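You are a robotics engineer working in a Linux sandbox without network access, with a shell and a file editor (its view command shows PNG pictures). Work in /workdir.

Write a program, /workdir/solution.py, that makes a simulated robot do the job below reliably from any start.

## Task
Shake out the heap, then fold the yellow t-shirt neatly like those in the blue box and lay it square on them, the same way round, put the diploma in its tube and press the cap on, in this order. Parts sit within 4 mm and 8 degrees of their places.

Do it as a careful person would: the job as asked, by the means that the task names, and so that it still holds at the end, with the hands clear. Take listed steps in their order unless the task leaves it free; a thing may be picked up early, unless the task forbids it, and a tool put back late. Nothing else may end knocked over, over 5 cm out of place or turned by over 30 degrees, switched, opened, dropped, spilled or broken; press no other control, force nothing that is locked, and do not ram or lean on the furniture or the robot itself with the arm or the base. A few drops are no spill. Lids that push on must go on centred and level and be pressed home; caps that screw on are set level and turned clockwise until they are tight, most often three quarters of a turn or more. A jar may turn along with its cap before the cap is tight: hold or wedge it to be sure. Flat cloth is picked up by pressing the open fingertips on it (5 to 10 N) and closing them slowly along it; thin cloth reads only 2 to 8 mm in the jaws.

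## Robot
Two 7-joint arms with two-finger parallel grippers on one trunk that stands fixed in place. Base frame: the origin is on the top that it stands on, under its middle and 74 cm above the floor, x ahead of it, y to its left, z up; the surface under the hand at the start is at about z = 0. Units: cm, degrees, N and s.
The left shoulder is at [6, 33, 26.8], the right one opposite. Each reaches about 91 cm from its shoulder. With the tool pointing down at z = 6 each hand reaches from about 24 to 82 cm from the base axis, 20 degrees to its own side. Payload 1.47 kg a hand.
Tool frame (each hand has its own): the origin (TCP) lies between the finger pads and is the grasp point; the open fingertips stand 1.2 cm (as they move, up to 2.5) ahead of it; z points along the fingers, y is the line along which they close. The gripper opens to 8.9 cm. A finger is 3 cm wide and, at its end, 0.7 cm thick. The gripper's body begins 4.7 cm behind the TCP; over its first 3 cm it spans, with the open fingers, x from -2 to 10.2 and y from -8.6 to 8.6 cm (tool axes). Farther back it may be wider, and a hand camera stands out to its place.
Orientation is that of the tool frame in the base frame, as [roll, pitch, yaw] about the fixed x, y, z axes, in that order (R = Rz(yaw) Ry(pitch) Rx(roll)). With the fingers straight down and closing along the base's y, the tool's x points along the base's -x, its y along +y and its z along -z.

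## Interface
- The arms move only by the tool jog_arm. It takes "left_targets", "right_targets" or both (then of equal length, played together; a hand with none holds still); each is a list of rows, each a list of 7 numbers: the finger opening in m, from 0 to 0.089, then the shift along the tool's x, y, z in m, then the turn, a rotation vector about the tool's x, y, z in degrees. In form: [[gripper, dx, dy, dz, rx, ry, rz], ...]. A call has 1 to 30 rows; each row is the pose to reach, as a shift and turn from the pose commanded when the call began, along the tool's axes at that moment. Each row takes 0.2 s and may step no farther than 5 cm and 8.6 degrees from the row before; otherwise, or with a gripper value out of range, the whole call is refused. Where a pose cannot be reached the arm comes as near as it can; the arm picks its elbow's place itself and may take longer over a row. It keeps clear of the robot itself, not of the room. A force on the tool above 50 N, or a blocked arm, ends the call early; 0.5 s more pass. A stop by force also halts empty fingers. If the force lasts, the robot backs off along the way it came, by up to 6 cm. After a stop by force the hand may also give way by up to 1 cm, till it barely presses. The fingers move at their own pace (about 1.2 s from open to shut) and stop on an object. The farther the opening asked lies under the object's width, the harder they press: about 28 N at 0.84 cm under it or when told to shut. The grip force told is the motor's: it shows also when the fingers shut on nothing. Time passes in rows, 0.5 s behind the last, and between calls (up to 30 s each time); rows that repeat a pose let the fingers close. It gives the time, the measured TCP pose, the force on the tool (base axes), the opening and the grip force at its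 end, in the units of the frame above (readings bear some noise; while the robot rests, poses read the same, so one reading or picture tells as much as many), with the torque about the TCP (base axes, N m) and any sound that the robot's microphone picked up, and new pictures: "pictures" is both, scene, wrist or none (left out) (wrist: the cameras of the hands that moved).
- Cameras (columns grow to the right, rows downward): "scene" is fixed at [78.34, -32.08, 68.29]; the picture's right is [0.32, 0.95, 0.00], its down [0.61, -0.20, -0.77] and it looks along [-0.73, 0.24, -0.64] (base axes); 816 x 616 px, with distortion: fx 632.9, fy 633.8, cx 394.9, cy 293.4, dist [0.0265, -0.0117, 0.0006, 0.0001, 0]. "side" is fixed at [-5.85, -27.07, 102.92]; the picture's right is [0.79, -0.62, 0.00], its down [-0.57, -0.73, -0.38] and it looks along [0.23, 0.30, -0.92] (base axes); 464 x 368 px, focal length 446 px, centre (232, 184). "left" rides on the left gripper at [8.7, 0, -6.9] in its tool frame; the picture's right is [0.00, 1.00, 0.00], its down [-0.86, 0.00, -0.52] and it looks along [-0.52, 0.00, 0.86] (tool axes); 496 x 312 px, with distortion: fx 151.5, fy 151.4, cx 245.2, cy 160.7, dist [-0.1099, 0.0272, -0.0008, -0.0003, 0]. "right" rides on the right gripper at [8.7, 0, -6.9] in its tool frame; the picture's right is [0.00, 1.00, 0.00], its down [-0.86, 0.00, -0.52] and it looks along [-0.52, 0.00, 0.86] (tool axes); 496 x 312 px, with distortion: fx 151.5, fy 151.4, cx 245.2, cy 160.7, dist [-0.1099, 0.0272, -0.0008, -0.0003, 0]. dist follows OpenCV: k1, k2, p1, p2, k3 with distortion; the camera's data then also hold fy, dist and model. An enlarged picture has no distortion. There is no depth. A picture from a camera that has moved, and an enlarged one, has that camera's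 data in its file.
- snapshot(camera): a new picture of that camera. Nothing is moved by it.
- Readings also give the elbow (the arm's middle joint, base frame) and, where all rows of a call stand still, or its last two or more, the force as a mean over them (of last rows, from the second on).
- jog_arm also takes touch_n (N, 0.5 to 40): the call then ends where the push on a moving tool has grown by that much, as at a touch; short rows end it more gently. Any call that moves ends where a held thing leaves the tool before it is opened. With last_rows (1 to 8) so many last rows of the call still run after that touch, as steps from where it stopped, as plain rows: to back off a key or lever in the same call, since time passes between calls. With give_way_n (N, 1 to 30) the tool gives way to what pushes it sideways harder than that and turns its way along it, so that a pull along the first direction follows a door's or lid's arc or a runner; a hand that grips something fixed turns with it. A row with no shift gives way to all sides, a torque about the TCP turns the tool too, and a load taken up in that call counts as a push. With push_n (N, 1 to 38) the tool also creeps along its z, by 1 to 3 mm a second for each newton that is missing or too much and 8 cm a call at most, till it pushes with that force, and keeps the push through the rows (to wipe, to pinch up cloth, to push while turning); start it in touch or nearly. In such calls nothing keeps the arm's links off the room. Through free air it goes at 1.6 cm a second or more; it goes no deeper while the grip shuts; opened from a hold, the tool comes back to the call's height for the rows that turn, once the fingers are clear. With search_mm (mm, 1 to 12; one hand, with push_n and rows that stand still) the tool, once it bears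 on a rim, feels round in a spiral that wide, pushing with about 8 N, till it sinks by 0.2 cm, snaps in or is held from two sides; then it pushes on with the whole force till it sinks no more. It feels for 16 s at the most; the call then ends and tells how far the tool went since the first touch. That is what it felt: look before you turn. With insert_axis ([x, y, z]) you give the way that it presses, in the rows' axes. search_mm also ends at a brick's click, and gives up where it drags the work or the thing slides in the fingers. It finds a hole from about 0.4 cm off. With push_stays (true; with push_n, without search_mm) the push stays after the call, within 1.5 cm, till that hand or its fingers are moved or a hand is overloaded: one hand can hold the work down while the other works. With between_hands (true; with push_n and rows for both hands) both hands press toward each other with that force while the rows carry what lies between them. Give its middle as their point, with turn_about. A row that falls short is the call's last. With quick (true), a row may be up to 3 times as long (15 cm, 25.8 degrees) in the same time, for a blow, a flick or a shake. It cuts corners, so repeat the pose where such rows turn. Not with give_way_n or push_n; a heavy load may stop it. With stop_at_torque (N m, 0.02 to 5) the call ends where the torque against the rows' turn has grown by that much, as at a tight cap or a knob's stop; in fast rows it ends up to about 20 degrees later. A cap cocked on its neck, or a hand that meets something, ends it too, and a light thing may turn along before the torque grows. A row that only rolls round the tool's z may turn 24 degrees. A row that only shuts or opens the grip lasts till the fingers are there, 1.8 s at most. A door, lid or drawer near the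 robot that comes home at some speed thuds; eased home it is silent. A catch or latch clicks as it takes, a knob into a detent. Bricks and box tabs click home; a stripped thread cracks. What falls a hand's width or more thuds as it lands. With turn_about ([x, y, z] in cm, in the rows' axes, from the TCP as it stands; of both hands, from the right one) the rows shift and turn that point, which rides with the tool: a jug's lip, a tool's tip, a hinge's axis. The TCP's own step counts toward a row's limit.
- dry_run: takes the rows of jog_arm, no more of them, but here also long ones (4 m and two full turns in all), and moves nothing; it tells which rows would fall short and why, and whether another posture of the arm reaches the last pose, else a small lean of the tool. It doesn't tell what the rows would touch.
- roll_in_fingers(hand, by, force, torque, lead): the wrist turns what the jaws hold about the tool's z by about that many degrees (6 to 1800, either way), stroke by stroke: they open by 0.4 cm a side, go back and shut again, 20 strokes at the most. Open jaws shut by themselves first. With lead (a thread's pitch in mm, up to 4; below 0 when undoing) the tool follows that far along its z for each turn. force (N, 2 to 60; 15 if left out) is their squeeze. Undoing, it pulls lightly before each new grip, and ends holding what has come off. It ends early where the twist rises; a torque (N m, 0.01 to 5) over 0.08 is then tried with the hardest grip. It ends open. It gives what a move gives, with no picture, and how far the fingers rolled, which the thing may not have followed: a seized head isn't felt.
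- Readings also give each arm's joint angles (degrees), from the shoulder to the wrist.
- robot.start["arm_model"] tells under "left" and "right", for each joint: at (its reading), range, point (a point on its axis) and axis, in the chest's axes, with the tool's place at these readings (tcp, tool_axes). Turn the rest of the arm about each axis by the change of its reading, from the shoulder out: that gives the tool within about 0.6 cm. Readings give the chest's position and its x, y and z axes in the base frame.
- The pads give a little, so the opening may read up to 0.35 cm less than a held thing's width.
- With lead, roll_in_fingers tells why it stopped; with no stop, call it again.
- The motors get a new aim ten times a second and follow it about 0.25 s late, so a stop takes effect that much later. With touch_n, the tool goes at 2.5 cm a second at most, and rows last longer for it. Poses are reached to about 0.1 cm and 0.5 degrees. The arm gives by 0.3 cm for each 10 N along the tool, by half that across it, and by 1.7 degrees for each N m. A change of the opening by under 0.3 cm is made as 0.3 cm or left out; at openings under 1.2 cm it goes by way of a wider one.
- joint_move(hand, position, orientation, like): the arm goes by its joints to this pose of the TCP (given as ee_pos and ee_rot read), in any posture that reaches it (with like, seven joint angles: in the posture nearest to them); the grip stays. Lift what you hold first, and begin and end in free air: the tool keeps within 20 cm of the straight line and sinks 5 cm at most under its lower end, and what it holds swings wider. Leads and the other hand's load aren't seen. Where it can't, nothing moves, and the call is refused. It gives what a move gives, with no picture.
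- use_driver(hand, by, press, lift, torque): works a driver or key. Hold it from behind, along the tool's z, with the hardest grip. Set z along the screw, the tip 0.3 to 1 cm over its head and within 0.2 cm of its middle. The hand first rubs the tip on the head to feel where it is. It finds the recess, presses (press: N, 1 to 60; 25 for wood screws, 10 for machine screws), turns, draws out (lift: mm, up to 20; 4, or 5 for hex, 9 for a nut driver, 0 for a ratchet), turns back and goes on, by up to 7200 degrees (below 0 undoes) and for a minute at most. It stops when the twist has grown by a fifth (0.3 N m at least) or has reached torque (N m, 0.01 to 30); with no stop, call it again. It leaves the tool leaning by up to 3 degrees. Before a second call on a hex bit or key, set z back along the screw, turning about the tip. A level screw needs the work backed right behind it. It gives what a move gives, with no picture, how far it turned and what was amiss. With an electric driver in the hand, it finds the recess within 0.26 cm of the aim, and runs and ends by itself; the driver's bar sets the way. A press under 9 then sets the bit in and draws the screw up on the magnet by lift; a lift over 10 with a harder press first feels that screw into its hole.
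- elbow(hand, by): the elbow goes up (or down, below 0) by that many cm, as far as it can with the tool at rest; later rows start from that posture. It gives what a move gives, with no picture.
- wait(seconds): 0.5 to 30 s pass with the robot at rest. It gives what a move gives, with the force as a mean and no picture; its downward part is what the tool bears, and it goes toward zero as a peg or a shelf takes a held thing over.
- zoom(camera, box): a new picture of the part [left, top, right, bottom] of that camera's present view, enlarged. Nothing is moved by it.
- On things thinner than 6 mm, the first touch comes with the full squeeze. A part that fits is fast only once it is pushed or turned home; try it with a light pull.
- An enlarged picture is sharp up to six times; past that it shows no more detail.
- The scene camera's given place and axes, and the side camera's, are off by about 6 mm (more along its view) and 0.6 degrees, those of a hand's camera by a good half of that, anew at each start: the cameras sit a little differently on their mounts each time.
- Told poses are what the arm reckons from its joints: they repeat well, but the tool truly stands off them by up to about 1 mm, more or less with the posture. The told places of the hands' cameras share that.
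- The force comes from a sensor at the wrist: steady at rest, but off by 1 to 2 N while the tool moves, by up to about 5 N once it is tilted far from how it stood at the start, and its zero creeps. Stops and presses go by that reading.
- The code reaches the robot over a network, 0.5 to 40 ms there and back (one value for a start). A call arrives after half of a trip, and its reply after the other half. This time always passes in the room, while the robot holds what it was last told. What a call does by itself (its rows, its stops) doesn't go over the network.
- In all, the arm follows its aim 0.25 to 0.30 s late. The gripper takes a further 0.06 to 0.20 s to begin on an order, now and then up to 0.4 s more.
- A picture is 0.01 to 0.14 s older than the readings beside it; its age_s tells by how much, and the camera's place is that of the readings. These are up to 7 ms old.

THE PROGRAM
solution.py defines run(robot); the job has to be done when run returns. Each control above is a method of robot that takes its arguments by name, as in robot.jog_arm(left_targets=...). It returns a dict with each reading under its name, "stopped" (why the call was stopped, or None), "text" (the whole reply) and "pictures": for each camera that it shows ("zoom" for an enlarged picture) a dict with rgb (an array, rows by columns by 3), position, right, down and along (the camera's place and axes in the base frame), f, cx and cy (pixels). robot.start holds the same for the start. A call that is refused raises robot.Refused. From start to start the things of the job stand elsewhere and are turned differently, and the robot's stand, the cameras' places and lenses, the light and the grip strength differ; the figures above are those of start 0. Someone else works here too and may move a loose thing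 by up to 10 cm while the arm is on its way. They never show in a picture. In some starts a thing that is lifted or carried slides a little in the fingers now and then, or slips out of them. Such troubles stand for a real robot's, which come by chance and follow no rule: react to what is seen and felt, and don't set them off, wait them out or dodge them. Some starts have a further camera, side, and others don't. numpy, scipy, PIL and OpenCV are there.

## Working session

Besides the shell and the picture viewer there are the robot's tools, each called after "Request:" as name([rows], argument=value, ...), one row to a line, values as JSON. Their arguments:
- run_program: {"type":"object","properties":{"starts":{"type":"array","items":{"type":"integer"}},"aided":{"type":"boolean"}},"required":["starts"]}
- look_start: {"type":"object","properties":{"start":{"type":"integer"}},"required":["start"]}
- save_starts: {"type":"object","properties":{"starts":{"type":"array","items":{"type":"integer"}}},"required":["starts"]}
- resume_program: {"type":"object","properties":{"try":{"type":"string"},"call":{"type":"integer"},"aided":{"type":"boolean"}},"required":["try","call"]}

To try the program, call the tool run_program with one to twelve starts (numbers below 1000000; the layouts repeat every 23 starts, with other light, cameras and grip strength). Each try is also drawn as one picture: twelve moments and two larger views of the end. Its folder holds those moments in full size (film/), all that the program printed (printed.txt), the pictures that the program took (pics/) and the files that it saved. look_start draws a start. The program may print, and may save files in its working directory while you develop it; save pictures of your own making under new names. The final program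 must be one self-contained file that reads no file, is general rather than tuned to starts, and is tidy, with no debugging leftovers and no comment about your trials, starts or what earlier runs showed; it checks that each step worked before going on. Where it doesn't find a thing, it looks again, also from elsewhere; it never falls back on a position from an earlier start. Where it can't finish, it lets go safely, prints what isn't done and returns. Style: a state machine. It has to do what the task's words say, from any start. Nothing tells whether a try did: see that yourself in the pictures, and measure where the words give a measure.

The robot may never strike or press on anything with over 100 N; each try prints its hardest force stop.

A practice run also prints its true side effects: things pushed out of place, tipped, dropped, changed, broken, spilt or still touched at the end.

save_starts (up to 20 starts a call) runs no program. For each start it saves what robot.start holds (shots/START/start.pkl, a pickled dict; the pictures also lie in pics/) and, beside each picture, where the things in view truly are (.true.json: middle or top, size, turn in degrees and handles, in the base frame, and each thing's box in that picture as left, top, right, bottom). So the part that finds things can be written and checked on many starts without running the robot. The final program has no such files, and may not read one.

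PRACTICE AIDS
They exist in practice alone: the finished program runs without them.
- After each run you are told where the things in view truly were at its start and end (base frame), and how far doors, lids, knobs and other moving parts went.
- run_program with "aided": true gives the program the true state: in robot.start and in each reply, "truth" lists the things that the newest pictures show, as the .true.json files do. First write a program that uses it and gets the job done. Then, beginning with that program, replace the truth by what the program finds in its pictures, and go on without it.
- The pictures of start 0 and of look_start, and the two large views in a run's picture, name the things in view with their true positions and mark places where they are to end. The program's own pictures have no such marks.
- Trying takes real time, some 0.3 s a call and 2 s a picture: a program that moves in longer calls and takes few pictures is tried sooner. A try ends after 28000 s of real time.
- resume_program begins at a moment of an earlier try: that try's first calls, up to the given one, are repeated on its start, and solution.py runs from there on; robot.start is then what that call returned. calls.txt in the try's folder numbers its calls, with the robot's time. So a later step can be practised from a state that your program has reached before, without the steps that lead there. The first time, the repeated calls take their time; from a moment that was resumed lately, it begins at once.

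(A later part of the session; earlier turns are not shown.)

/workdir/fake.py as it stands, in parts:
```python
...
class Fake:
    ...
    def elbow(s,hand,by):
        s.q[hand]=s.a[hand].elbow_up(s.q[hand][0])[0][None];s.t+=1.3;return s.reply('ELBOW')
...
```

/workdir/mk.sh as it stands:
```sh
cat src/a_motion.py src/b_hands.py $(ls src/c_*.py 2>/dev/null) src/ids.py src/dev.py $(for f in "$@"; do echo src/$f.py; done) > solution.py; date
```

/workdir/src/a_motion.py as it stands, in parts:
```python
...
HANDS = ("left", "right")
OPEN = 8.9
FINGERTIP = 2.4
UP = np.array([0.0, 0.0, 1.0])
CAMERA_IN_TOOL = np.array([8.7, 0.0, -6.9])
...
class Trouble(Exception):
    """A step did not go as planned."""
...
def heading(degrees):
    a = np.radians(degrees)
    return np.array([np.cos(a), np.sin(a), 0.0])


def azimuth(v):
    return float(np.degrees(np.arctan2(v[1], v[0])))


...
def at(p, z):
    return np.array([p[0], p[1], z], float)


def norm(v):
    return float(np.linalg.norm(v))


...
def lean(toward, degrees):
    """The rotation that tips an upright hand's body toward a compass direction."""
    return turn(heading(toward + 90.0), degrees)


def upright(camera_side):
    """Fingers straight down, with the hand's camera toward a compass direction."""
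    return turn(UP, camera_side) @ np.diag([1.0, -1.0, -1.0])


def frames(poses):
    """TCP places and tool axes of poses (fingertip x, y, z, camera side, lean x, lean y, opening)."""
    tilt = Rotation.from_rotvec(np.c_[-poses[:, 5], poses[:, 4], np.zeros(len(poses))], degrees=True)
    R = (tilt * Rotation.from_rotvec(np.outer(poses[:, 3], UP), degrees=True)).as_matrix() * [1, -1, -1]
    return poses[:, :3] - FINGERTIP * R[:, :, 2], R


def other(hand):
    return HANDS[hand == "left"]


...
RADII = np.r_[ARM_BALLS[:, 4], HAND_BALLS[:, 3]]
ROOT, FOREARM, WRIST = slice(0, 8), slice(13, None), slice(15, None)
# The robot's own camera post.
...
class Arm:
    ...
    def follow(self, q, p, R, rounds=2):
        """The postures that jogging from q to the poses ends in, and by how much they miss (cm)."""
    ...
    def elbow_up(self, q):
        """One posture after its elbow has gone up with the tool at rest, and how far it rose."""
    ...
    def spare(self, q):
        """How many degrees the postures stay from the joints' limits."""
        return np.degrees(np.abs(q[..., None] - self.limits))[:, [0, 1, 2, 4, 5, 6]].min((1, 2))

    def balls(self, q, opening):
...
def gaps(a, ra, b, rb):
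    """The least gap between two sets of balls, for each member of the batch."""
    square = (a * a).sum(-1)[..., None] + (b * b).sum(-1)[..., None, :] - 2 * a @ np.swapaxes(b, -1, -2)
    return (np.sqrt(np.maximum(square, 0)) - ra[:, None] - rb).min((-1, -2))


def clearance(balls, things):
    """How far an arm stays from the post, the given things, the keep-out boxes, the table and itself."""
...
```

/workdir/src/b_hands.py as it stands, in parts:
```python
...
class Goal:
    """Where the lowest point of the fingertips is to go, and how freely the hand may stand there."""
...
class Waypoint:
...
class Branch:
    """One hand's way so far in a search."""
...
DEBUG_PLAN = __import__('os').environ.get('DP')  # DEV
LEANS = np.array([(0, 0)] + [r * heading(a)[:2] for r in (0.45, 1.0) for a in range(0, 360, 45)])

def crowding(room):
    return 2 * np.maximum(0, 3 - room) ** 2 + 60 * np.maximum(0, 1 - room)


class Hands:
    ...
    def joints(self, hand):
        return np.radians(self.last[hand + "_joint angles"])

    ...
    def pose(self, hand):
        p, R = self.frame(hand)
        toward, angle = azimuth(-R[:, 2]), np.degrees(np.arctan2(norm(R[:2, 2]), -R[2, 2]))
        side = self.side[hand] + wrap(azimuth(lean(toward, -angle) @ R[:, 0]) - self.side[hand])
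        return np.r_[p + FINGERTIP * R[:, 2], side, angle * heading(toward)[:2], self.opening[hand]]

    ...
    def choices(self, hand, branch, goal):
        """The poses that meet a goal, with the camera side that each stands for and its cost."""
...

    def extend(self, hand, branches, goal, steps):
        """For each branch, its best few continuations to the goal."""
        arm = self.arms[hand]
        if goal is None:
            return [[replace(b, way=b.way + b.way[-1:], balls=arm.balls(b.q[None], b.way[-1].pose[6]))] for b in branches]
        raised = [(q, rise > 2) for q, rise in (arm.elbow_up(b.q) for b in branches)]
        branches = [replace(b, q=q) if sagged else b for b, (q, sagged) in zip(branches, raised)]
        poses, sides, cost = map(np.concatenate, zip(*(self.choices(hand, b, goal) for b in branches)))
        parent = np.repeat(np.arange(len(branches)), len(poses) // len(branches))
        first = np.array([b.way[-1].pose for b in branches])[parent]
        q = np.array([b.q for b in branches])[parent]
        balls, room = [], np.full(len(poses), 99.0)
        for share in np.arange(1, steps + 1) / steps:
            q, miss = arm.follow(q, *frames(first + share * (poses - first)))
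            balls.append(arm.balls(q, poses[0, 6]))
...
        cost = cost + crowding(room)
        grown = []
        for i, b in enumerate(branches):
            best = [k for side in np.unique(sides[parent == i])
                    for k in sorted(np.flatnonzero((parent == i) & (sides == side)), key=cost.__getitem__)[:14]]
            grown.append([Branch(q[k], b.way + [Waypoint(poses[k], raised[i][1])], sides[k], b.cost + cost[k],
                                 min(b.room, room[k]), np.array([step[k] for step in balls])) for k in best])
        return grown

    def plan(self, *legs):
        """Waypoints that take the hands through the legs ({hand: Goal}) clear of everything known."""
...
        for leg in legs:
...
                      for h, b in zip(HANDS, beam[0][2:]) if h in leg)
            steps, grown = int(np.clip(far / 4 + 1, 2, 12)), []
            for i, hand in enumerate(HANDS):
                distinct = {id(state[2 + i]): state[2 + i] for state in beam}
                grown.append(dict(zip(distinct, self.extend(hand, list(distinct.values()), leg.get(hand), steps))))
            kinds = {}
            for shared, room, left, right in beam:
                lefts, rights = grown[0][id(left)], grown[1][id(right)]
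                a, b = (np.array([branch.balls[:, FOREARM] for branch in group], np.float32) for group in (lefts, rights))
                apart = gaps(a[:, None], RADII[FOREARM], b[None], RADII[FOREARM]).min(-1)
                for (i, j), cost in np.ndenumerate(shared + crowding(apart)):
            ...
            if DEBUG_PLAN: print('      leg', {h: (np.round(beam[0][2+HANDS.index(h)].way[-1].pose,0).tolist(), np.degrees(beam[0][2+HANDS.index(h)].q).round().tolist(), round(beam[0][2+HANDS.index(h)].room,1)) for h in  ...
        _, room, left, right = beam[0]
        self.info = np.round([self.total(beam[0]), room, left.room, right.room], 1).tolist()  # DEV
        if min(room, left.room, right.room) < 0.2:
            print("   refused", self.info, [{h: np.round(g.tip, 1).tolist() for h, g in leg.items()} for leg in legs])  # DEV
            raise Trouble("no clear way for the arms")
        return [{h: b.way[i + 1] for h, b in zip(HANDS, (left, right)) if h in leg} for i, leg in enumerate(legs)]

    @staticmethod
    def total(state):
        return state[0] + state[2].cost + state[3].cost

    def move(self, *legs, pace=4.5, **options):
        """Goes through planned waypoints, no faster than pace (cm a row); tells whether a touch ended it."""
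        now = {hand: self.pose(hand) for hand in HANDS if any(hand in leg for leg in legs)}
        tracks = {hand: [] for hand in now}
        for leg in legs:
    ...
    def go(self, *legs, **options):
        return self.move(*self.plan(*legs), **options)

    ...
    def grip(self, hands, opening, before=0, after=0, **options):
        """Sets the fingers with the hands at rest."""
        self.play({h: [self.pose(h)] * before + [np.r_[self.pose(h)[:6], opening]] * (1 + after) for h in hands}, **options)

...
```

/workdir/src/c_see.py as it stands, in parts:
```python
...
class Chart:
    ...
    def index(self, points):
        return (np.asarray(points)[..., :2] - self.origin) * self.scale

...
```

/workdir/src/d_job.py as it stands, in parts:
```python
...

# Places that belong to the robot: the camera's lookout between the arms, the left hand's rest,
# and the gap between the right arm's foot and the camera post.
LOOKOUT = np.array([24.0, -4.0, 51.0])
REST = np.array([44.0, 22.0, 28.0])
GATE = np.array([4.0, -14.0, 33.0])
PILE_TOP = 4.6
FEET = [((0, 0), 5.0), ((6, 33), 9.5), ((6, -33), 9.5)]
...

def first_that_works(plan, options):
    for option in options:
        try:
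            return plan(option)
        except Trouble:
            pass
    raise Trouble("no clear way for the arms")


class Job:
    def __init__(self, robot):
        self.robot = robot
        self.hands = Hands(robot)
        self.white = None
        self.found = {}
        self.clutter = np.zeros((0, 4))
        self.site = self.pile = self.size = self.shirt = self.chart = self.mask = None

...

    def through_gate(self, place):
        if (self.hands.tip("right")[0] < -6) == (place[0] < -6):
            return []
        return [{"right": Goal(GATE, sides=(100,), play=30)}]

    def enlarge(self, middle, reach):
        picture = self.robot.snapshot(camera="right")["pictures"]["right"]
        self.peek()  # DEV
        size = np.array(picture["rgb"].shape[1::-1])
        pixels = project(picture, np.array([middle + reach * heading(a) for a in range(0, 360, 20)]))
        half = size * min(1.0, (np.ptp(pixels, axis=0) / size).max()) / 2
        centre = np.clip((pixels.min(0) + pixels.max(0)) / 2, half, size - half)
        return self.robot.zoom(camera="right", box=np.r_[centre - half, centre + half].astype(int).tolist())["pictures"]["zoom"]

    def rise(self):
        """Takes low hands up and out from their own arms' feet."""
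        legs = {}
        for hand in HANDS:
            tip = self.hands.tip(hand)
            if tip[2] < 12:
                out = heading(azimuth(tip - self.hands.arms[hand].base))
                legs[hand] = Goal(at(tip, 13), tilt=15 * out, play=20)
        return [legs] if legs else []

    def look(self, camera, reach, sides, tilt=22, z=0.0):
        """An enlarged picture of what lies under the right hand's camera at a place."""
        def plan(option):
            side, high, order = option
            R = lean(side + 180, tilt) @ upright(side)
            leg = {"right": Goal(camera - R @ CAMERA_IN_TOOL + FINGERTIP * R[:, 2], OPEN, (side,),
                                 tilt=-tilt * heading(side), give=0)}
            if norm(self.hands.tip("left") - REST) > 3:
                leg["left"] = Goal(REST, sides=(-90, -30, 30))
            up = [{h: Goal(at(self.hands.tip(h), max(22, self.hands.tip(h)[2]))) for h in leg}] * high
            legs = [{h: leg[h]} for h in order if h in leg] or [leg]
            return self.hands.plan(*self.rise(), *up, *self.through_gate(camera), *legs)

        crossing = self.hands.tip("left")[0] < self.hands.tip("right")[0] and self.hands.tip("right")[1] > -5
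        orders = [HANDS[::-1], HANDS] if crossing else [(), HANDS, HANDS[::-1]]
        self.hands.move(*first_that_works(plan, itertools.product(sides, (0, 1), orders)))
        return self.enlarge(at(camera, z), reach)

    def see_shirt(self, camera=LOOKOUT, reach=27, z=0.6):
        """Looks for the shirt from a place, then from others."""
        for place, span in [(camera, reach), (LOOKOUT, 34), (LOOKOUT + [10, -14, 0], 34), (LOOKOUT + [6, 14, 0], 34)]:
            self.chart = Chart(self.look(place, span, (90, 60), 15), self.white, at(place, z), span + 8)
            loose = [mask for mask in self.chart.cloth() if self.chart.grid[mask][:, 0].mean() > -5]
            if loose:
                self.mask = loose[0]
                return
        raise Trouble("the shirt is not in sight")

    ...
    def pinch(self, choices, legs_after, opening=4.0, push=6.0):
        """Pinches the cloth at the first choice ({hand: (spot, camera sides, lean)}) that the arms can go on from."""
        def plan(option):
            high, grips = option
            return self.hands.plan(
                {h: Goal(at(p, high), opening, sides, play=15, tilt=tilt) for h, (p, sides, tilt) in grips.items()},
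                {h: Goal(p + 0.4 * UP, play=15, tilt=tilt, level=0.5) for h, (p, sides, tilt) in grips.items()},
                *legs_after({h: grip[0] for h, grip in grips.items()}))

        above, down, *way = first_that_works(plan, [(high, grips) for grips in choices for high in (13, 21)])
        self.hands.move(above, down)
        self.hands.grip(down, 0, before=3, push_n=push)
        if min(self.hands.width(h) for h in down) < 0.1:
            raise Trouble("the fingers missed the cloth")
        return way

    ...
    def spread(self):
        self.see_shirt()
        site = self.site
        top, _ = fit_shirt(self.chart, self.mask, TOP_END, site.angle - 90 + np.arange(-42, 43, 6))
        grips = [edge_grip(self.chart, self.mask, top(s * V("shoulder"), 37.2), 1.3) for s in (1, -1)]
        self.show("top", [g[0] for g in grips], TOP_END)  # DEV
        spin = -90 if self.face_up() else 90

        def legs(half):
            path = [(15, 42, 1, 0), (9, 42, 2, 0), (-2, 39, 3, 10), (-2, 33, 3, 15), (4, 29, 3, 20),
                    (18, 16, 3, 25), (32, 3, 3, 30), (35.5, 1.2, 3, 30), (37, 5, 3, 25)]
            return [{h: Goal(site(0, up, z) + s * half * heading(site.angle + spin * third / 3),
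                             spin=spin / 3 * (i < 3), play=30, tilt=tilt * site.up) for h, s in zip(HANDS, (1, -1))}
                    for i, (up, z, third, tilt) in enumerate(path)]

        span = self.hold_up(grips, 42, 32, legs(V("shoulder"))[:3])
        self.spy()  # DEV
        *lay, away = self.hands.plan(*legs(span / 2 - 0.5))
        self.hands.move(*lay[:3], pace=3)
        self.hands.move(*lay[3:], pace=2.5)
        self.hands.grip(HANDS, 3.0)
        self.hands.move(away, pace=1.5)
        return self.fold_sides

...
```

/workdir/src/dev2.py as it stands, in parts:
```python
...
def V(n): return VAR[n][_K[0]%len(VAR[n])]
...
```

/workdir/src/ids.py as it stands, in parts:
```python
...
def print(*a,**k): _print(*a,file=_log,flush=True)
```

```bash
cd /workdir && python - <<'E'
s=open('src/a_motion.py').read()
s=s.replace('''        """How many degrees the postures stay from the joints' limits."""
        return np.degrees(np.abs(q[..., None] - self.limits))[:, [0, 1, 2, 4, 5, 6]].min((1, 2))
''','''        """How many degrees the postures stay from the joints' limits and from a stretched elbow."""
        margins = np.degrees(np.abs(q[..., None] - self.limits)).min(2)
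        margins[:, 3] = np.degrees(q[:, 3]) - 35
        return margins.min(1)
''')
s=s.replace("ROOT, FOREARM, WRIST = slice(0, 8), slice(13, None), slice(15, None)","ROOT, FOREARM, WRIST = slice(0, 8), slice(8, None), slice(15, None)")
open('src/a_motion.py','w').write(s)
s=open('src/b_hands.py').read()
a=s.index("    def extend(self");b=s.index("    @staticmethod")
s=s[:a]+'''    def extend(self, hand, branches, goal, steps):
        """For each branch, its best few continuations to the goal, with the elbow as it is or raised first."""
        arm = self.arms[hand]
        if goal is None:
            return [[replace(b, way=b.way + b.way[-1:], balls=arm.balls(b.q[None], b.way[-1].pose[6]))] for b in branches]
        batches = []
        for i, branch in enumerate(branches):
            poses, sides, cost = self.choices(hand, branch, goal)
            raised, sag = arm.elbow_up(branch.q)
            for lift, q, extra in [(False, branch.q, 0.8 * sag), (True, raised, 2.0)][:1 + (sag > 1.5)]:
                batches.append((poses, sides, cost + extra,
                                *(np.repeat([v], len(poses), 0) for v in (i, lift, q, branch.way[-1].pose))))
        poses, sides, cost, parent, lift, q, first = map(np.concatenate, zip(*batches))
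        balls, room = [], np.full(len(poses), 99.0)
        for share in np.arange(1, steps + 1) / steps:
            q, miss = arm.follow(q, *frames(first + share * (poses - first)))
            balls.append(arm.balls(q, poses[0, 6]))
            room = np.min([room, clearance(balls[-1], self.things), 3.3 - 2 * miss, arm.spare(q) / 6], axis=0)
        cost = cost + crowding(room)
        grown = []
        for i, b in enumerate(branches):
            best = [k for side in np.unique(sides[parent == i])
                    for k in sorted(np.flatnonzero((parent == i) & (sides == side)), key=cost.__getitem__)[:14]]
            grown.append([Branch(q[k], b.way + [Waypoint(poses[k], lift[k])], sides[k], b.cost + cost[k],
                                 min(b.room, room[k]), np.array([step[k] for step in balls])) for k in best])
        return grown

    def search(self, legs, least):
        """The roomiest waypoints through the legs ({hand: Goal}) and their room; gives up below the least room."""
        beam = [(0.0, 99.0, *(Branch(self.joints(h), [Waypoint(self.pose(h))], self.pose(h)[3]) for h in HANDS))]
        for leg in legs:
            far = max(max(norm(leg[h].tip - b.way[-1].pose[:3]), abs(leg[h].spin) / 5, 30 * bool(leg[h].sides))
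                      for h, b in zip(HANDS, beam[0][2:]) if h in leg)
            steps, grown = int(np.clip(far / 4 + 1, 3, 12)), []
            for i, hand in enumerate(HANDS):
                distinct = {id(state[2 + i]): state[2 + i] for state in beam}
                grown.append(dict(zip(distinct, self.extend(hand, list(distinct.values()), leg.get(hand), steps))))
            kinds = {}
            for shared, room, left, right in beam:
                lefts, rights = grown[0][id(left)], grown[1][id(right)]
                a, b = (np.array([branch.balls[:, FOREARM] for branch in group], np.float32) for group in (lefts, rights))
                apart = gaps(a[:, None], RADII[FOREARM], b[None], RADII[FOREARM]).min(-1)
                for (i, j), cost in np.ndenumerate(shared + crowding(apart)):
                    state = cost, min(room, apart[i, j], lefts[i].room, rights[j].room), lefts[i], rights[j]
                    if state[1] > least:
                        kinds.setdefault((round(lefts[i].side), round(rights[j].side)), []).append(state)
            beam = [state for states in kinds.values()
                    for state in sorted(states, key=self.total)[:max(1, 6 // len(kinds))]]
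            beam = sorted(beam, key=self.total)[:8]
            if not beam:
                if DEBUG_PLAN: print('      dead', {h: np.round(g.tip, 1).tolist() for h, g in leg.items()})  # DEV
                return None, least
            if DEBUG_PLAN: print('      leg', *[(np.round(b.way[-1].pose).astype(int).tolist(), np.degrees(b.q).round().astype(int).tolist(), round(float(b.room),1)) for h, b in zip(HANDS, beam[0][2:]) if h in leg], round(beam[0][1],1))  # DEV
        return [{h: b.way[i + 1] for h, b in zip(HANDS, beam[0][2:]) if h in leg} for i, leg in enumerate(legs)], beam[0][1]

    def plan(self, routes):
        """Waypoints for the first of the routes (lists of legs) that has ample room, or else the roomiest."""
        best, room = None, 0.0
        for tried, legs in enumerate(routes):
            way, found = self.search(legs, room + 0.3)
            if way:
                best, room = way, found
            if room > max(0.8, 2.0 - 0.25 * tried):
                break
        self.info = f"<{tried} {room:.1f}>"  # DEV
        if best is None:
            print("   refused", [{h[0]: np.round(g.tip).tolist() for h, g in leg.items()} for leg in legs])  # DEV
            raise Trouble("no clear way for the arms")
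        return best

    def routes_to(self, leg, count=10):
        """Routes through free air to a leg: up and straight there at first, then by ever wider detours."""
        tips = {h: self.tip(h) for h in HANDS}
        rise = {h: Goal(at(tip, 13), tilt=15 * heading(azimuth(tip - self.arms[h].base)), play=20)
                for h, tip in tips.items() if tip[2] < 12}
        start = [rise] if rise else []
        if "right" in leg and (tips["right"][0] < -6) != (leg["right"].tip[0] < -6):
            start.append({"right": Goal(GATE, sides=(100,), play=30)})
            tips["right"] = GATE
        yield [*start, leg]
        dice = np.random.default_rng(0)
        for width in np.linspace(6, 18, count - 1):
            via = {}
            for h, goal in leg.items():
                away = heading(azimuth(tips[h] - tips[other(h)]) + dice.uniform(-80, 80))
                place = tips[h] + dice.uniform(0, 1) * (goal.tip - tips[h]) + dice.uniform(0.3, 1) * width * away
                via[h] = Goal(at(place, max(place[2], 21)), sides=goal.sides if dice.random() < 0.5 else (), play=60)
            yield [*start, via, leg]

'''+s[b:]
s=s.replace("self.move(*self.plan(*legs), **options)","self.move(*self.plan([legs]), **options)")
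s=s.replace("LEANS = np","# The gap between the right arm's foot and the camera post, by which that hand gets behind the robot.\nGATE = np.array([4.0, -14.0, 33.0])\nLEANS = np")
open('src/b_hands.py','w').write(s)

s=open('src/d_job.py').read()
s=s.replace("GATE = np.array([4.0, -14.0, 33.0])\n","")
s=s.replace("""# Places that belong to the robot: the camera's lookout between the arms, the left hand's rest,
# and the gap between the right arm's foot and the camera post.""","# Places that belong to the robot: the camera's lookout between the arms and the left hand's rest.")
a=s.index("def first_that_works");b=s.index("class Job");s=s[:a]+s[b:]
a=s.index("    def through_gate");b=s.index("    def enlarge");s=s[:a]+s[b:]
a=s.index("    def rise(");b=s.index("    def see_shirt")
s=s[:a]+'''    def look(self, camera, reach, sides, tilt=22, z=0.0):
        """An enlarged picture of what lies under the right hand's camera at a place."""
        def routes(side):
            R = lean(side + 180, tilt) @ upright(side)
            leg = {"right": Goal(camera - R @ CAMERA_IN_TOOL + FINGERTIP * R[:, 2], OPEN, (side,),
                                 tilt=-tilt * heading(side), give=0)}
            if norm(self.hands.tip("left") - REST) > 4:
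                leg["left"] = Goal(REST, sides=(-90, -30, 30))
            return self.hands.routes_to(leg)

        self.hands.move(*self.hands.plan(route for side in sides for route in routes(side)))
        return self.enlarge(at(camera, z), reach)

'''+s[b:]
a=s.index("        def plan(option):\n            high, grips");b=s.index("        self.hands.grip(down, 0, before=3")
s=s[:a]+'''        def routes(grips):
            down = {h: Goal(p + 0.4 * UP, play=15, tilt=tilt, level=0.5) for h, (p, sides, tilt) in grips.items()}
            above = {h: Goal(at(p, 13), opening, sides, play=15, tilt=tilt) for h, (p, sides, tilt) in grips.items()}
            return ([*route, down, *legs_after(spots(grips))] for route in self.hands.routes_to(above, 4))

        def spots(grips):
            return {h: grip[0] for h, grip in grips.items()}

        way = self.hands.plan(route for grips in choices for route in routes(grips))
        count = len(way) - len(legs_after(spots(choices[0])))
        self.hands.move(*way[:count])
        down, way = way[count - 1], way[count:]
'''+s[b:]
s=s.replace("self.hands.plan(*legs(span / 2 - 0.5))","self.hands.plan([legs(span / 2 - 0.5)])")
s=s.replace("""heading(site.angle + spin * third / 3),
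                             spin=""","""heading(site.angle + spin * third / 3), 3.0 * (i == 8),
                             spin=""")
s=s.replace('legs(V("shoulder"))[:3])','legs(V("shoulder")))')
open('src/d_job.py','w').write(s)
E
cat > ft.sh <<'E'
sh mk.sh d_job dev2 >/dev/null
export OMP_NUM_THREADS=1 OPENBLAS_NUM_THREADS=1
python fake2.py 0 1f 2 4f 5 6f > /tmp/o1.txt & python fake2.py 7 9 12 13f 15 16 > /tmp/o2.txt; wait
cat /tmp/o1.txt /tmp/o2.txt > /tmp/o.txt
python - <<'F'
import re
for part in open('/tmp/o.txt').read().split('--- ')[1:]:
    L=part.split('\n');out=[]
    for l in L:
        m=re.search(r'<(\d+) ([-\d.]+)>',l);w=[x for x in re.findall(r'!!(\w+=[-\d.]+)',l) if float(x.split('=')[1])<1.2]
        if (m and (int(m[1]) or float(m[2])<2)) or w: out.append(f"{l.split('.')[0][1:]}:{l.split()[1]}{m[0] if m else ''}{','.join(w)}")
        if l.startswith('EXC'): out.append(l[:150])
    print(L[0],re.findall(r'\n\[(\S+)\]',part)[-1],'el',part.count('ELBOW'),*out)
F
E
sh ft.sh
```

```text
0 166.5|15 el 4 24:pinch<1 2.6> 92:look<2 1.6> 111:pinch<1 2.1>
1f 156.5|27 el 4 82:spreadarms=1.1 87:look<0 3.2>arms=-0.5
2 173.9|42 el 6 91:look<3 2.4> 108:pinch<2 1.8>
4f 156.2|54 el 4 85:look<0 2.5>arms=0.4 117:pinch<4 1.2>
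5 161.2|69 el 4 89:look<2 1.6> 122:pinch<4 1.2>
6f 157.4|83 el 5 84:spreadarms=0.1 89:look<0 3.3>arms=-0.9 117:pinch<2 1.5> 133:pinch<1 2.1>
7 172.7|14 el 6 93:look<3 2.8> 109:pinch<2 1.8>
9 162.2|28 el 5 89:look<2 2.0> 103:look<1 2.1> 107:pinch<1 2.1>
12 158.9|44 el 4 24:pinch<1 2.6> 91:look<2 1.6> 138:pinch<2 1.7>
13f 154.8|55 el 5 80:spreadarms=-0.2 81:spreadarms=0.9 82:spreadarms=-0.5 87:look<0 2.9>arms=-1.1 120:pinch<2 1.6>
15 166.4|76 el 8 69:pinch<2 2.1> 96:look<3 2.4> 130:pinch<4 1.2>
16 164.0|90 el 8 91:look<2 2.0> 125:pinch<3 1.3>
```

```bash
cd /workdir && python - <<'E'
s=open('src/a_motion.py').read()
s=s.replace("ROOT, FOREARM, WRIST = slice(0, 8), slice(8, None), slice(15, None)","ROOT, WRIST = slice(0, 8), slice(15, None)")
open('src/a_motion.py','w').write(s)
s=open('src/b_hands.py').read()
s=s.replace("branch.balls[:, FOREARM]","branch.balls").replace("RADII[FOREARM]","RADII")
open('src/b_hands.py','w').write(s)
E
sh ft.sh
```

```text
0 166.5|16 el 4 24:pinch<1 2.6> 92:look<2 1.6> 111:pinch<1 2.1>
1f 157.1|26 el 4
2 173.9|41 el 6 91:look<3 2.4> 108:pinch<2 1.8>
4f 156.6|57 el 4 89:pinch<1 2.7> 104:pinch<1 1.9> 118:pinch<3 1.3>
5 161.2|75 el 4 89:look<2 1.6> 122:pinch<4 1.2>
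6f 156.8|91 el 5 117:pinch<3 1.3> 133:pinch<1 2.1>
7 172.7|15 el 6 93:look<3 2.8> 109:pinch<2 1.8>
9 162.2|28 el 5 89:look<2 2.0> 103:look<1 2.1> 107:pinch<1 2.1>
12 158.9|44 el 4 24:pinch<1 2.6> 91:look<2 1.6> 138:pinch<2 1.7>
13f 155.0|61 el 5 120:pinch<4 1.2>
15 166.4|86 el 8 69:pinch<2 2.1> 96:look<3 2.4> 130:pinch<4 1.2>
16 164.0|101 el 8 91:look<2 2.0> 125:pinch<3 1.3>
```

Request:
run_program(starts=[0,1,2,4,5,6,7,9,12,13,15,16], aided=true)

```text
start 0: the program ran to its end; ended at 151 s after 67 calls; force stops 0; side effects: none; picture: runs/012_start0/film.png
truly, at the start (base frame, cm): yellow t-shirt middle [17.8, -11.0, 3.2], its own corners (two of the hem, then the upper outer ends) [[9.9, -11.5, 0.2], [17.1, -10.6, 0.1], [22.7, -20.8, 0.1], [12.3, -3.3, 0.1]], the middle of its top edge [26.2, -13.2, 0.5], 20% lying open; rolled diploma middle [41.0, -18.4, 8.0], turned 0.0 degrees; gold tube cap middle [41.0, -26.9, 1.6], turned 0.0 degrees; blue diploma tube middle [41.0, -9.9, 8.5], turned 0.0 degrees; diploma board middle [41.0, -17.9, 2.3], turned 0.0 degrees
truly, at the end (base frame, cm): yellow t-shirt middle [21.0, -3.9, 0.7], its own corners (two of the hem, then the upper outer ends) [[29.0, -24.3, 1.2], [15.9, -19.5, 0.2], [2.2, -2.2, 0.7], [23.0, 6.6, 2.0]], the middle of its top edge [18.9, 15.6, 0.3], 71% lying open; rolled diploma middle [41.0, -18.4, 8.0], turned 0.0 degrees; gold tube cap middle [41.0, -26.9, 1.6], turned 0.0 degrees; tea towel middle [34.2, 29.2, 2.6], its own corners [[36.4, 26.7, 0.2], [31.9, 42.9, 0.0], [39.6, 35.1, 1.2], [39.0, 15.2, 0.1]], 17% lying open; blue diploma tube middle [41.0, -9.9, 8.5], turned 0.0 degrees
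Trouble('no clear way for the arms')

start 1: the program ran to its end; ended at 175 s after 75 calls; force stops 0; side effects: leavers tee is still touched; picture: runs/012_start1/film.png
truly, at the start (base frame, cm): yellow t-shirt middle [17.2, -12.8, 3.2], its own corners (two of the hem, then the upper outer ends) [[25.1, -12.4, 0.2], [17.9, -13.3, 0.1], [12.2, -3.0, 0.1], [22.7, -20.5, 0.1]], the middle of its top edge [8.8, -10.6, 0.5], 20% lying open; rolled diploma middle [41.0, -18.4, 8.0], turned 0.0 degrees; gold tube cap middle [41.0, -26.9, 1.6], turned 0.0 degrees; blue diploma tube middle [41.0, -9.9, 8.5], turned 0.0 degrees; diploma board middle [41.0, -17.9, 2.3], turned 0.0 degrees
truly, at the end (base frame, cm): yellow t-shirt middle [19.2, -1.4, 0.9], its own corners (two of the hem, then the upper outer ends) [[20.1, -22.6, 1.7], [13.5, -22.6, 1.9], [12.0, 1.4, 1.2], [19.1, 10.7, 1.3]], the middle of its top edge [19.9, 15.0, 0.2], 51% lying open; rolled diploma middle [41.0, -18.4, 8.0], turned 0.0 degrees; gold tube cap middle [41.0, -26.9, 1.6], turned 0.0 degrees; diploma board middle [41.0, -17.9, 2.3], turned 0.0 degrees; blue diploma tube middle [41.0, -9.9, 8.5], turned 0.0 degrees; tea towel middle [34.2, 29.2, 2.6], its own corners [[36.4, 26.7, 0.2], [31.9, 42.9, 0.0], [39.6, 35.1, 1.2], [39.0, 15.2, 0.1]], 17% lying open; folded yellow t-shirt middle [-23.8, -12.5, 3.5], turned 23.0 degrees; folded yellow t-shirt middle [-24.0, -11.9, 1.4], turned 22.0 degrees; blue shirt box middle [-24.1, -12.2, 1.8], turned 23.0 degrees
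Trouble('the fingers missed the cloth')

start 2: the program ran to its end; ended at 127 s after 53 calls; force stops 1, the hardest at 50 N; side effects: leavers board is still touched; leavers tee is still touched; picture: runs/012_start2/film.png
truly, at the start (base frame, cm): yellow t-shirt middle [17.2, -12.8, 3.2], its own corners (two of the hem, then the upper outer ends) [[25.1, -12.4, 0.2], [17.9, -13.3, 0.1], [12.2, -3.0, 0.1], [22.7, -20.5, 0.1]], the middle of its top edge [8.8, -10.6, 0.5], 20% lying open; rolled diploma middle [41.0, -18.4, 8.0], turned 0.0 degrees; gold tube cap middle [41.0, -26.9, 1.6], turned 0.0 degrees; blue diploma tube middle [41.0, -9.9, 8.5], turned 0.0 degrees; diploma board middle [41.0, -17.9, 2.3], turned 0.0 degrees
truly, at the end (base frame, cm): yellow t-shirt middle [22.2, -1.8, 0.6], its own corners (two of the hem, then the upper outer ends) [[34.0, -25.3, 1.7], [6.1, -21.6, 1.0], [8.1, 6.5, 1.9], [38.2, 4.8, 0.1]], the middle of its top edge [24.0, 16.3, 0.2], 84% lying open; rolled diploma middle [41.0, -18.4, 8.0], turned 0.0 degrees; gold tube cap middle [41.0, -26.9, 1.5], turned 0.0 degrees; diploma board middle [41.0, -17.9, 2.3], turned 0.0 degrees; blue diploma tube middle [41.0, -9.9, 8.4], turned 0.0 degrees; tea towel middle [34.2, 29.2, 2.6], its own corners [[36.4, 26.7, 0.2], [31.9, 42.9, 0.0], [39.6, 35.1, 1.2], [39.0, 15.2, 0.1]], 17% lying open
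Trouble('stopped in row 4 (right hand): the force on the tool passed its limit at 50 N (the readings are from after the stop); the commanded pose is n

start 4: the program ran to its end; ended at 162 s after 71 calls; force stops 0; side effects: leavers tee is still touched; picture: runs/012_start4/film.png
truly, at the start (base frame, cm): yellow t-shirt middle [17.8, -11.0, 3.2], its own corners (two of the hem, then the upper outer ends) [[9.9, -11.5, 0.2], [17.1, -10.6, 0.1], [22.7, -20.8, 0.1], [12.3, -3.3, 0.1]], the middle of its top edge [26.2, -13.2, 0.5], 20% lying open; rolled diploma middle [41.0, -18.4, 8.0], turned 0.0 degrees; gold tube cap middle [41.0, -26.9, 1.6], turned 0.0 degrees; blue diploma tube middle [41.0, -9.9, 8.5], turned 0.0 degrees; diploma board middle [41.0, -17.9, 2.3], turned 0.0 degrees
truly, at the end (base frame, cm): yellow t-shirt middle [18.3, -2.2, 0.9], its own corners (two of the hem, then the upper outer ends) [[26.1, -23.4, 1.6], [12.7, -14.7, 0.2], [4.7, 1.2, 2.9], [24.8, 6.2, 2.6]], the middle of its top edge [18.9, 14.5, 1.4], 59% lying open; rolled diploma middle [41.0, -18.4, 8.0], turned 0.0 degrees; gold tube cap middle [41.0, -26.9, 1.6], turned 0.0 degrees; diploma board middle [41.0, -17.9, 2.3], turned 0.0 degrees; blue diploma tube middle [41.0, -9.9, 8.5], turned 0.0 degrees; folded yellow t-shirt middle [-23.0, -14.8, 3.5], turned 22.0 degrees; folded yellow t-shirt middle [-23.3, -14.2, 1.4], turned 21.0 degrees; blue shirt box middle [-23.3, -14.6, 1.8], turned 22.0 degrees; tea towel middle [34.2, 29.2, 2.6], its own corners [[36.4, 26.7, 0.2], [31.9, 42.9, 0.0], [39.6, 35.1, 1.2], [39.0, 15.2, 0.1]], 17% lying open
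Trouble('the fingers missed the cloth')

start 5: the program ran to its end; ended at 225 s after 114 calls; force stops 0; side effects: none; picture: runs/012_start5/film.png
truly, at the start (base frame, cm): yellow t-shirt middle [17.8, -11.0, 3.2], its own corners (two of the hem, then the upper outer ends) [[9.9, -11.5, 0.2], [17.1, -10.6, 0.1], [22.7, -20.8, 0.1], [12.3, -3.3, 0.1]], the middle of its top edge [26.2, -13.2, 0.5], 20% lying open; rolled diploma middle [41.0, -18.4, 8.0], turned 0.0 degrees; gold tube cap middle [41.0, -26.9, 1.6], turned 0.0 degrees; blue diploma tube middle [41.0, -9.9, 8.5], turned 0.0 degrees; diploma board middle [41.0, -17.9, 2.3], turned 0.0 degrees
truly, at the end (base frame, cm): yellow t-shirt middle [-24.4, -17.3, 6.6], its own corners (two of the hem, then the upper outer ends) [[-29.3, -13.1, 6.8], [-19.2, -8.9, 4.7], [-26.2, -3.5, 4.8], [-32.5, -12.2, 5.4]], the middle of its top edge [-21.6, -11.1, 5.3], 26% lying open; rolled diploma middle [41.0, -18.4, 8.0], turned 0.0 degrees; gold tube cap middle [41.0, -26.9, 1.6], turned 0.0 degrees; tea towel middle [34.2, 29.2, 2.6], its own corners [[36.4, 26.7, 0.2], [31.9, 42.9, 0.0], [39.6, 35.1, 1.2], [39.0, 15.2, 0.1]], 17% lying open; folded yellow t-shirt middle [-23.9, -18.7, 3.5], turned 18.0 degrees; folded yellow t-shirt middle [-24.4, -18.0, 1.4], turned 17.0 degrees; blue shirt box middle [-24.2, -18.4, 1.8], turned 17.0 degrees; blue diploma tube middle [41.0, -9.9, 8.5], turned 0.0 degrees
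Trouble('the pile of shirts is not in sight')

start 6: the program ran to its end; ended at 229 s after 110 calls; force stops 0; side effects: none; picture: runs/012_start6/film.png
truly, at the start (base frame, cm): yellow t-shirt middle [17.2, -12.8, 3.2], its own corners (two of the hem, then the upper outer ends) [[25.1, -12.4, 0.2], [17.9, -13.3, 0.1], [12.2, -3.0, 0.1], [22.7, -20.5, 0.1]], the middle of its top edge [8.8, -10.6, 0.5], 20% lying open; rolled diploma middle [41.0, -18.4, 8.0], turned 0.0 degrees; gold tube cap middle [41.0, -26.9, 1.6], turned 0.0 degrees; blue diploma tube middle [41.0, -9.9, 8.5], turned 0.0 degrees; diploma board middle [41.0, -17.9, 2.3], turned 0.0 degrees
truly, at the end (base frame, cm): yellow t-shirt middle [-26.6, -14.4, 6.6], its own corners (two of the hem, then the upper outer ends) [[-29.3, -6.5, 4.9], [-21.3, -11.0, 5.6], [-19.9, -6.5, 7.2], [-27.2, -1.6, 3.7]], the middle of its top edge [-25.4, -7.2, 5.8], 28% lying open; rolled diploma middle [41.0, -18.4, 8.0], turned 0.0 degrees; gold tube cap middle [41.0, -26.9, 1.6], turned 0.0 degrees; folded yellow t-shirt middle [-26.6, -16.5, 3.5], turned -9.0 degrees; tea towel middle [34.2, 29.2, 2.6], its own corners [[36.4, 26.7, 0.2], [31.9, 42.9, 0.0], [39.6, 35.1, 1.2], [39.0, 15.2, 0.1]], 17% lying open; folded yellow t-shirt middle [-25.9, -15.8, 1.4], turned -10.0 degrees; blue shirt box middle [-26.7, -16.1, 1.8], turned -9.0 degrees; blue diploma tube middle [41.0, -9.9, 8.5], turned 0.0 degrees

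start 7: the program ran to its end; ended at 3 s after 2 calls; force stops 0; side effects: none; picture: runs/012_start7/film.png
truly, at the start (base frame, cm): yellow t-shirt middle [17.8, -11.0, 3.2], its own corners (two of the hem, then the upper outer ends) [[9.9, -11.5, 0.2], [17.1, -10.6, 0.1], [22.7, -20.8, 0.1], [12.3, -3.3, 0.1]], the middle of its top edge [26.2, -13.2, 0.5], 20% lying open; rolled diploma middle [41.0, -18.4, 8.0], turned 0.0 degrees; gold tube cap middle [41.0, -26.9, 1.6], turned 0.0 degrees; blue diploma tube middle [41.0, -9.9, 8.5], turned 0.0 degrees; diploma board middle [41.0, -17.9, 2.3], turned 0.0 degrees
truly, at the end (base frame, cm): yellow t-shirt middle [17.8, -11.0, 3.2], its own corners (two of the hem, then the upper outer ends) [[9.9, -11.5, 0.2], [17.1, -10.6, 0.1], [22.7, -20.8, 0.1], [12.3, -3.3, 0.1]], the middle of its top edge [26.2, -13.2, 0.5], 20% lying open; rolled diploma middle [41.0, -18.4, 8.0], turned 0.0 degrees; gold tube cap middle [41.0, -26.9, 1.6], turned 0.0 degrees; tea towel middle [34.2, 29.2, 2.6], its own corners [[36.4, 26.7, 0.2], [31.9, 42.9, 0.0], [39.6, 35.1, 1.2], [39.0, 15.2, 0.1]], 17% lying open; blue diploma tube middle [41.0, -9.9, 8.5], turned 0.0 degrees; diploma board middle [41.0, -17.9, 2.3], turned 0.0 degrees
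Refused('it found no way there; nothing moved')

start 9: the program ran to its end; ended at 184 s after 80 calls; force stops 0; side effects: leavers tee is still touched; picture: runs/012_start9/film.png
truly, at the start (base frame, cm): yellow t-shirt middle [17.2, -12.8, 3.2], its own corners (two of the hem, then the upper outer ends) [[25.1, -12.4, 0.2], [17.9, -13.3, 0.1], [12.2, -3.0, 0.1], [22.7, -20.5, 0.1]], the middle of its top edge [8.8, -10.6, 0.5], 20% lying open; rolled diploma middle [41.0, -18.4, 8.0], turned 0.0 degrees; gold tube cap middle [41.0, -26.9, 1.6], turned 0.0 degrees; blue diploma tube middle [41.0, -9.9, 8.5], turned 0.0 degrees; diploma board middle [41.0, -17.9, 2.3], turned 0.0 degrees; tea towel middle [34.2, 29.2, 2.6], its own corners [[36.4, 26.7, 0.2], [31.9, 42.9, 0.0], [39.6, 35.1, 1.2], [39.0, 15.2, 0.1]], 17% lying open
truly, at the end (base frame, cm): yellow t-shirt middle [18.7, -1.3, 0.9], its own corners (two of the hem, then the upper outer ends) [[20.8, -23.0, 1.8], [14.4, -22.3, 1.3], [14.3, 0.4, 1.2], [19.6, 10.4, 1.2]], the middle of its top edge [18.3, 16.0, 0.2], 54% lying open; rolled diploma middle [40.2, -18.2, 8.0], turned -2.0 degrees; gold tube cap middle [40.0, -26.7, 1.6], turned -2.0 degrees; diploma board middle [40.2, -17.7, 2.3], turned -2.0 degrees; blue diploma tube middle [40.5, -9.7, 8.5], turned -2.0 degrees; tea towel middle [34.2, 29.2, 2.6], its own corners [[36.4, 26.7, 0.2], [31.9, 42.9, 0.0], [39.6, 35.1, 1.2], [39.0, 15.2, 0.1]], 17% lying open; folded yellow t-shirt middle [-22.9, -15.2, 3.5], turned -10.0 degrees; folded yellow t-shirt middle [-22.3, -14.5, 1.4], turned -11.0 degrees; blue shirt box middle [-23.1, -14.8, 1.8], turned -10.0 degrees
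Trouble('the fingers missed the cloth')

start 12: the program ran to its end; ended at 213 s after 108 calls; force stops 0; side effects: none; picture: runs/012_start12/film.png
truly, at the start (base frame, cm): yellow t-shirt middle [17.2, -12.8, 3.2], its own corners (two of the hem, then the upper outer ends) [[25.1, -12.4, 0.2], [17.9, -13.3, 0.1], [12.2, -3.0, 0.1], [22.7, -20.5, 0.1]], the middle of its top edge [8.8, -10.6, 0.5], 20% lying open; rolled diploma middle [41.0, -18.4, 8.0], turned 0.0 degrees; gold tube cap middle [41.0, -26.9, 1.6], turned 0.0 degrees; blue diploma tube middle [41.0, -9.9, 8.5], turned 0.0 degrees; diploma board middle [41.0, -17.9, 2.3], turned 0.0 degrees
truly, at the end (base frame, cm): yellow t-shirt middle [-24.7, -19.9, 6.5], its own corners (two of the hem, then the upper outer ends) [[-15.8, -28.7, 4.9], [-27.3, -27.4, 4.7], [-15.1, -22.4, 3.5], [-16.3, -14.9, 4.9]], the middle of its top edge [-26.5, -8.9, 5.2], 24% lying open; rolled diploma middle [41.0, -18.4, 8.0], turned 0.0 degrees; gold tube cap middle [41.0, -26.9, 1.6], turned 0.0 degrees; folded yellow t-shirt middle [-25.5, -17.9, 3.5], turned -15.0 degrees; tea towel middle [34.2, 29.2, 2.6], its own corners [[36.4, 26.7, 0.2], [31.9, 42.9, 0.0], [39.6, 35.1, 1.2], [39.0, 15.2, 0.1]], 17% lying open; folded yellow t-shirt middle [-25.2, -17.3, 1.4], turned -16.0 degrees; blue shirt box middle [-25.6, -17.5, 1.8], turned -16.0 degrees; blue diploma tube middle [41.0, -9.9, 8.5], turned 0.0 degrees

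start 13: the program ran to its end; ended at 222 s after 105 calls; force stops 0; side effects: none; picture: runs/012_start13/film.png
truly, at the start (base frame, cm): yellow t-shirt middle [17.2, -12.8, 3.2], its own corners (two of the hem, then the upper outer ends) [[25.1, -12.4, 0.2], [17.9, -13.3, 0.1], [12.2, -3.0, 0.1], [22.7, -20.5, 0.1]], the middle of its top edge [8.8, -10.6, 0.5], 20% lying open; rolled diploma middle [41.0, -18.4, 8.0], turned 0.0 degrees; gold tube cap middle [41.0, -26.9, 1.6], turned 0.0 degrees; blue diploma tube middle [41.0, -9.9, 8.5], turned 0.0 degrees; diploma board middle [41.0, -17.9, 2.3], turned 0.0 degrees
truly, at the end (base frame, cm): yellow t-shirt middle [-25.5, -15.5, 6.6], its own corners (two of the hem, then the upper outer ends) [[-39.6, -9.1, 5.0], [-21.7, -8.0, 6.3], [-17.2, -16.4, 6.3], [-24.1, -12.7, 5.0]], the middle of its top edge [-30.8, -10.0, 7.2], 23% lying open; rolled diploma middle [41.0, -18.4, 8.0], turned 0.0 degrees; gold tube cap middle [41.0, -26.9, 1.6], turned 0.0 degrees; folded yellow t-shirt middle [-25.7, -15.4, 3.5], turned 14.0 degrees; tea towel middle [34.2, 29.2, 2.6], its own corners [[36.4, 26.7, 0.2], [31.9, 42.9, 0.0], [39.6, 35.1, 1.2], [39.0, 15.2, 0.1]], 17% lying open; folded yellow t-shirt middle [-26.6, -14.6, 1.4], turned 13.0 degrees; blue shirt box middle [-26.0, -15.1, 1.8], turned 13.0 degrees; blue diploma tube middle [41.0, -9.9, 8.5], turned 0.0 degrees

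start 15: the program ran to its end; ended at 150 s after 70 calls; force stops 0; side effects: leavers tee is still touched; picture: runs/012_start15/film.png
truly, at the start (base frame, cm): yellow t-shirt middle [17.8, -11.0, 3.2], its own corners (two of the hem, then the upper outer ends) [[9.9, -11.5, 0.2], [17.1, -10.6, 0.1], [22.7, -20.8, 0.1], [12.3, -3.3, 0.1]], the middle of its top edge [26.2, -13.2, 0.5], 20% lying open; rolled diploma middle [41.0, -18.4, 8.0], turned 0.0 degrees; gold tube cap middle [41.0, -26.9, 1.6], turned 0.0 degrees; blue diploma tube middle [41.0, -9.9, 8.5], turned 0.0 degrees; diploma board middle [41.0, -17.9, 2.3], turned 0.0 degrees
truly, at the end (base frame, cm): yellow t-shirt middle [20.1, 0.0, 0.6], its own corners (two of the hem, then the upper outer ends) [[19.8, -20.8, 2.7], [5.8, -13.9, 0.1], [4.1, 12.1, 0.8], [27.4, 4.3, 1.9]], the middle of its top edge [25.7, 18.0, 0.2], 72% lying open; rolled diploma middle [41.0, -18.4, 8.0], turned 0.0 degrees; gold tube cap middle [41.0, -26.9, 1.6], turned 0.0 degrees; folded yellow t-shirt middle [-22.4, -15.1, 3.5], turned 19.0 degrees; folded yellow t-shirt middle [-23.0, -14.4, 1.4], turned 17.0 degrees; blue shirt box middle [-22.8, -14.8, 1.8], turned 18.0 degrees; tea towel middle [34.2, 29.2, 2.6], its own corners [[36.4, 26.7, 0.2], [31.9, 42.9, 0.0], [39.7, 35.1, 1.1], [39.0, 15.2, 0.1]], 17% lying open; diploma board middle [41.0, -17.9, 2.3], turned 0.0 degrees; blue diploma tube middle [41.0, -9.9, 8.5], turned 0.0 degrees
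Trouble('the fingers missed the cloth')

start 16: the program ran to its end; ended at 227 s after 106 calls; force stops 0; side effects: none; picture: runs/012_start16/film.png
truly, at the start (base frame, cm): yellow t-shirt middle [17.2, -12.8, 3.2], its own corners (two of the hem, then the upper outer ends) [[25.1, -12.4, 0.2], [17.9, -13.3, 0.1], [12.2, -3.0, 0.1], [22.7, -20.5, 0.1]], the middle of its top edge [8.8, -10.6, 0.5], 20% lying open; rolled diploma middle [41.0, -18.4, 8.0], turned 0.0 degrees; gold tube cap middle [41.0, -26.9, 1.6], turned 0.0 degrees; blue diploma tube middle [41.0, -9.9, 8.5], turned 0.0 degrees; diploma board middle [41.0, -17.9, 2.3], turned 0.0 degrees
truly, at the end (base frame, cm): yellow t-shirt middle [-26.1, -17.7, 6.7], its own corners (two of the hem, then the upper outer ends) [[-26.1, -11.6, 7.5], [-21.8, -13.5, 4.7], [-23.8, -4.9, 5.1], [-27.2, -18.1, 7.5]], the middle of its top edge [-24.2, -9.0, 9.0], 23% lying open; rolled diploma middle [41.0, -18.4, 8.0], turned 0.0 degrees; gold tube cap middle [41.0, -26.9, 1.6], turned 0.0 degrees; folded yellow t-shirt middle [-24.8, -17.2, 3.5], turned -9.0 degrees; tea towel middle [34.2, 29.2, 2.6], its own corners [[36.4, 26.7, 0.2], [31.9, 42.9, 0.0], [39.6, 35.1, 1.2], [39.0, 15.2, 0.1]], 17% lying open; folded yellow t-shirt middle [-24.1, -16.5, 1.4], turned -10.0 degrees; blue shirt box middle [-24.9, -16.8, 1.8], turned -9.0 degrees; blue diploma tube middle [41.0, -9.9, 8.5], turned 0.0 degrees
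```

```bash
cd /workdir; cat show.py; for k in 0 1 2 4 5 6 7 9 12 13 15 16; do echo "$k: $(grep -E 'SHOW|EXC|RESULT' runs/012_start$k/log.txt | sed 's/ *SHOW//' | tr '\n' ';' | cut -c1-330)"; done
```

```text
import sys,glob,os
from mont import *
# usage: show.py out cols scale patterns...
out,cols,sc=sys.argv[1],int(sys.argv[2]),float(sys.argv[3])
fs=[]
for p in sys.argv[4:]: fs+=[f for f in sorted(glob.glob('runs/'+p)) if '/000_' not in f and f.endswith('png')]
ims=[cv2.imread(f)[...,::-1] for f in fs]
ims=[cv2.resize(i,None,fx=ims[0].shape[0]/i.shape[0],fy=ims[0].shape[0]/i.shape[0],interpolation=cv2.INTER_AREA) for i in ims]
sc=min(sc,1800/(cols*max(i.shape[1] for i in ims)))
save('v/'+out+'.png',mont(ims,cols,sc,[f.split('/')[1].replace('start','')+' '+os.path.basename(f)[:-4] for f in fs]))
0:  heap 280 down; hem 0.33 649 up; top 0.62 775 up; side 0.86 1222 down; side 2.15 1042 down;EXC Trouble('no clear way for the arms') [('fold_sides', 972), ('fold_over', 886), ('pinch', 833), ('plan', 358)];
1:  heap 283 down; hem 0.25 753 down; top 0.58 874 down; side 0.63 1214 down; side 2.50 924 down; strip 18.6x40.4 728 down;EXC Trouble('the fingers missed the cloth') [('fold_up', 983), ('fold_over', 886), ('pinch', 839)];
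2:  heap 292 down; hem 0.36 758 down; top 0.51 929 down; side 0.52 1279 down;EXC Trouble('stopped in row 4 (right hand): the force on the tool passed its limit at 50 N (the readings are from after the stop); the commanded pose is now the measured one') [('fold_sides', 972), ('fold_over', 886), ('pinch', 837), ('grip', 428), ('play'
4:  heap 273 down; hem 0.30 651 up; top 0.61 780 up; side 1.62 1128 down; side 2.93 835 down;EXC Trouble('the fingers missed the cloth') [('fold_sides', 972), ('fold_over', 886), ('pinch', 839)];
5:  heap 286 down; hem 0.27 651 up; top 0.58 816 up; side 1.57 1119 down; side 2.35 926 down; strip 19.1x39.7 718 down; packet 19.9x20.5 384 down;EXC Trouble('the pile of shirts is not in sight') [('stack', 1020), ('find_pile', 803)];
6:  heap 285 down; hem 0.26 770 down; top 0.65 801 down; side 0.52 1212 down; side 2.42 952 down; strip 21.0x41.3 830 down; packet 22.9x20.4 429 down;   RESULT [-0.2  1.8 16.5 19.3 26. ];
7: EXC Refused('it found no way there; nothing moved') [('survey', 904), ('repose', 433), ('call', 67), ('_answer', 53)];
9:  heap 289 down; hem 0.18 765 down; top 0.45 858 down; side 0.56 1221 down; side 2.37 957 down; strip 19.8x40.8 784 down;EXC Trouble('the fingers missed the cloth') [('fold_up', 983), ('fold_over', 886), ('pinch', 839)];
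12:  heap 297 down; hem 0.58 774 down; top 0.53 934 down; side 0.51 1286 down; side 2.08 983 down; strip 20.0x40.2 795 down; packet 20.7x20.7 416 down;   RESULT [  2.1  -0.2 -87.9  20.2  21.8];
13:  heap 287 down; hem 0.25 753 down; top 0.56 850 down; side 0.64 1198 down; side 2.30 937 down; strip 20.8x38.0 752 down; packet 21.5x20.4 422 down;   RESULT [ -0.4  -0.  -89.7  19.8  22.3];
15:  heap 286 down; hem 0.23 685 up; top 0.46 773 up; side 0.68 1320 down; side 1.91 1079 down;EXC Trouble('the fingers missed the cloth') [('fold_sides', 972), ('fold_over', 886), ('pinch', 839)];
16:  heap 283 down; hem 0.28 765 down; top 0.50 825 down; side 0.53 1208 down; side 2.19 946 down; strip 19.5x39.7 750 down; packet 20.3x17.4 338 down;   RESULT [-0.5  0.2 -5.5 18.5 24. ];
```

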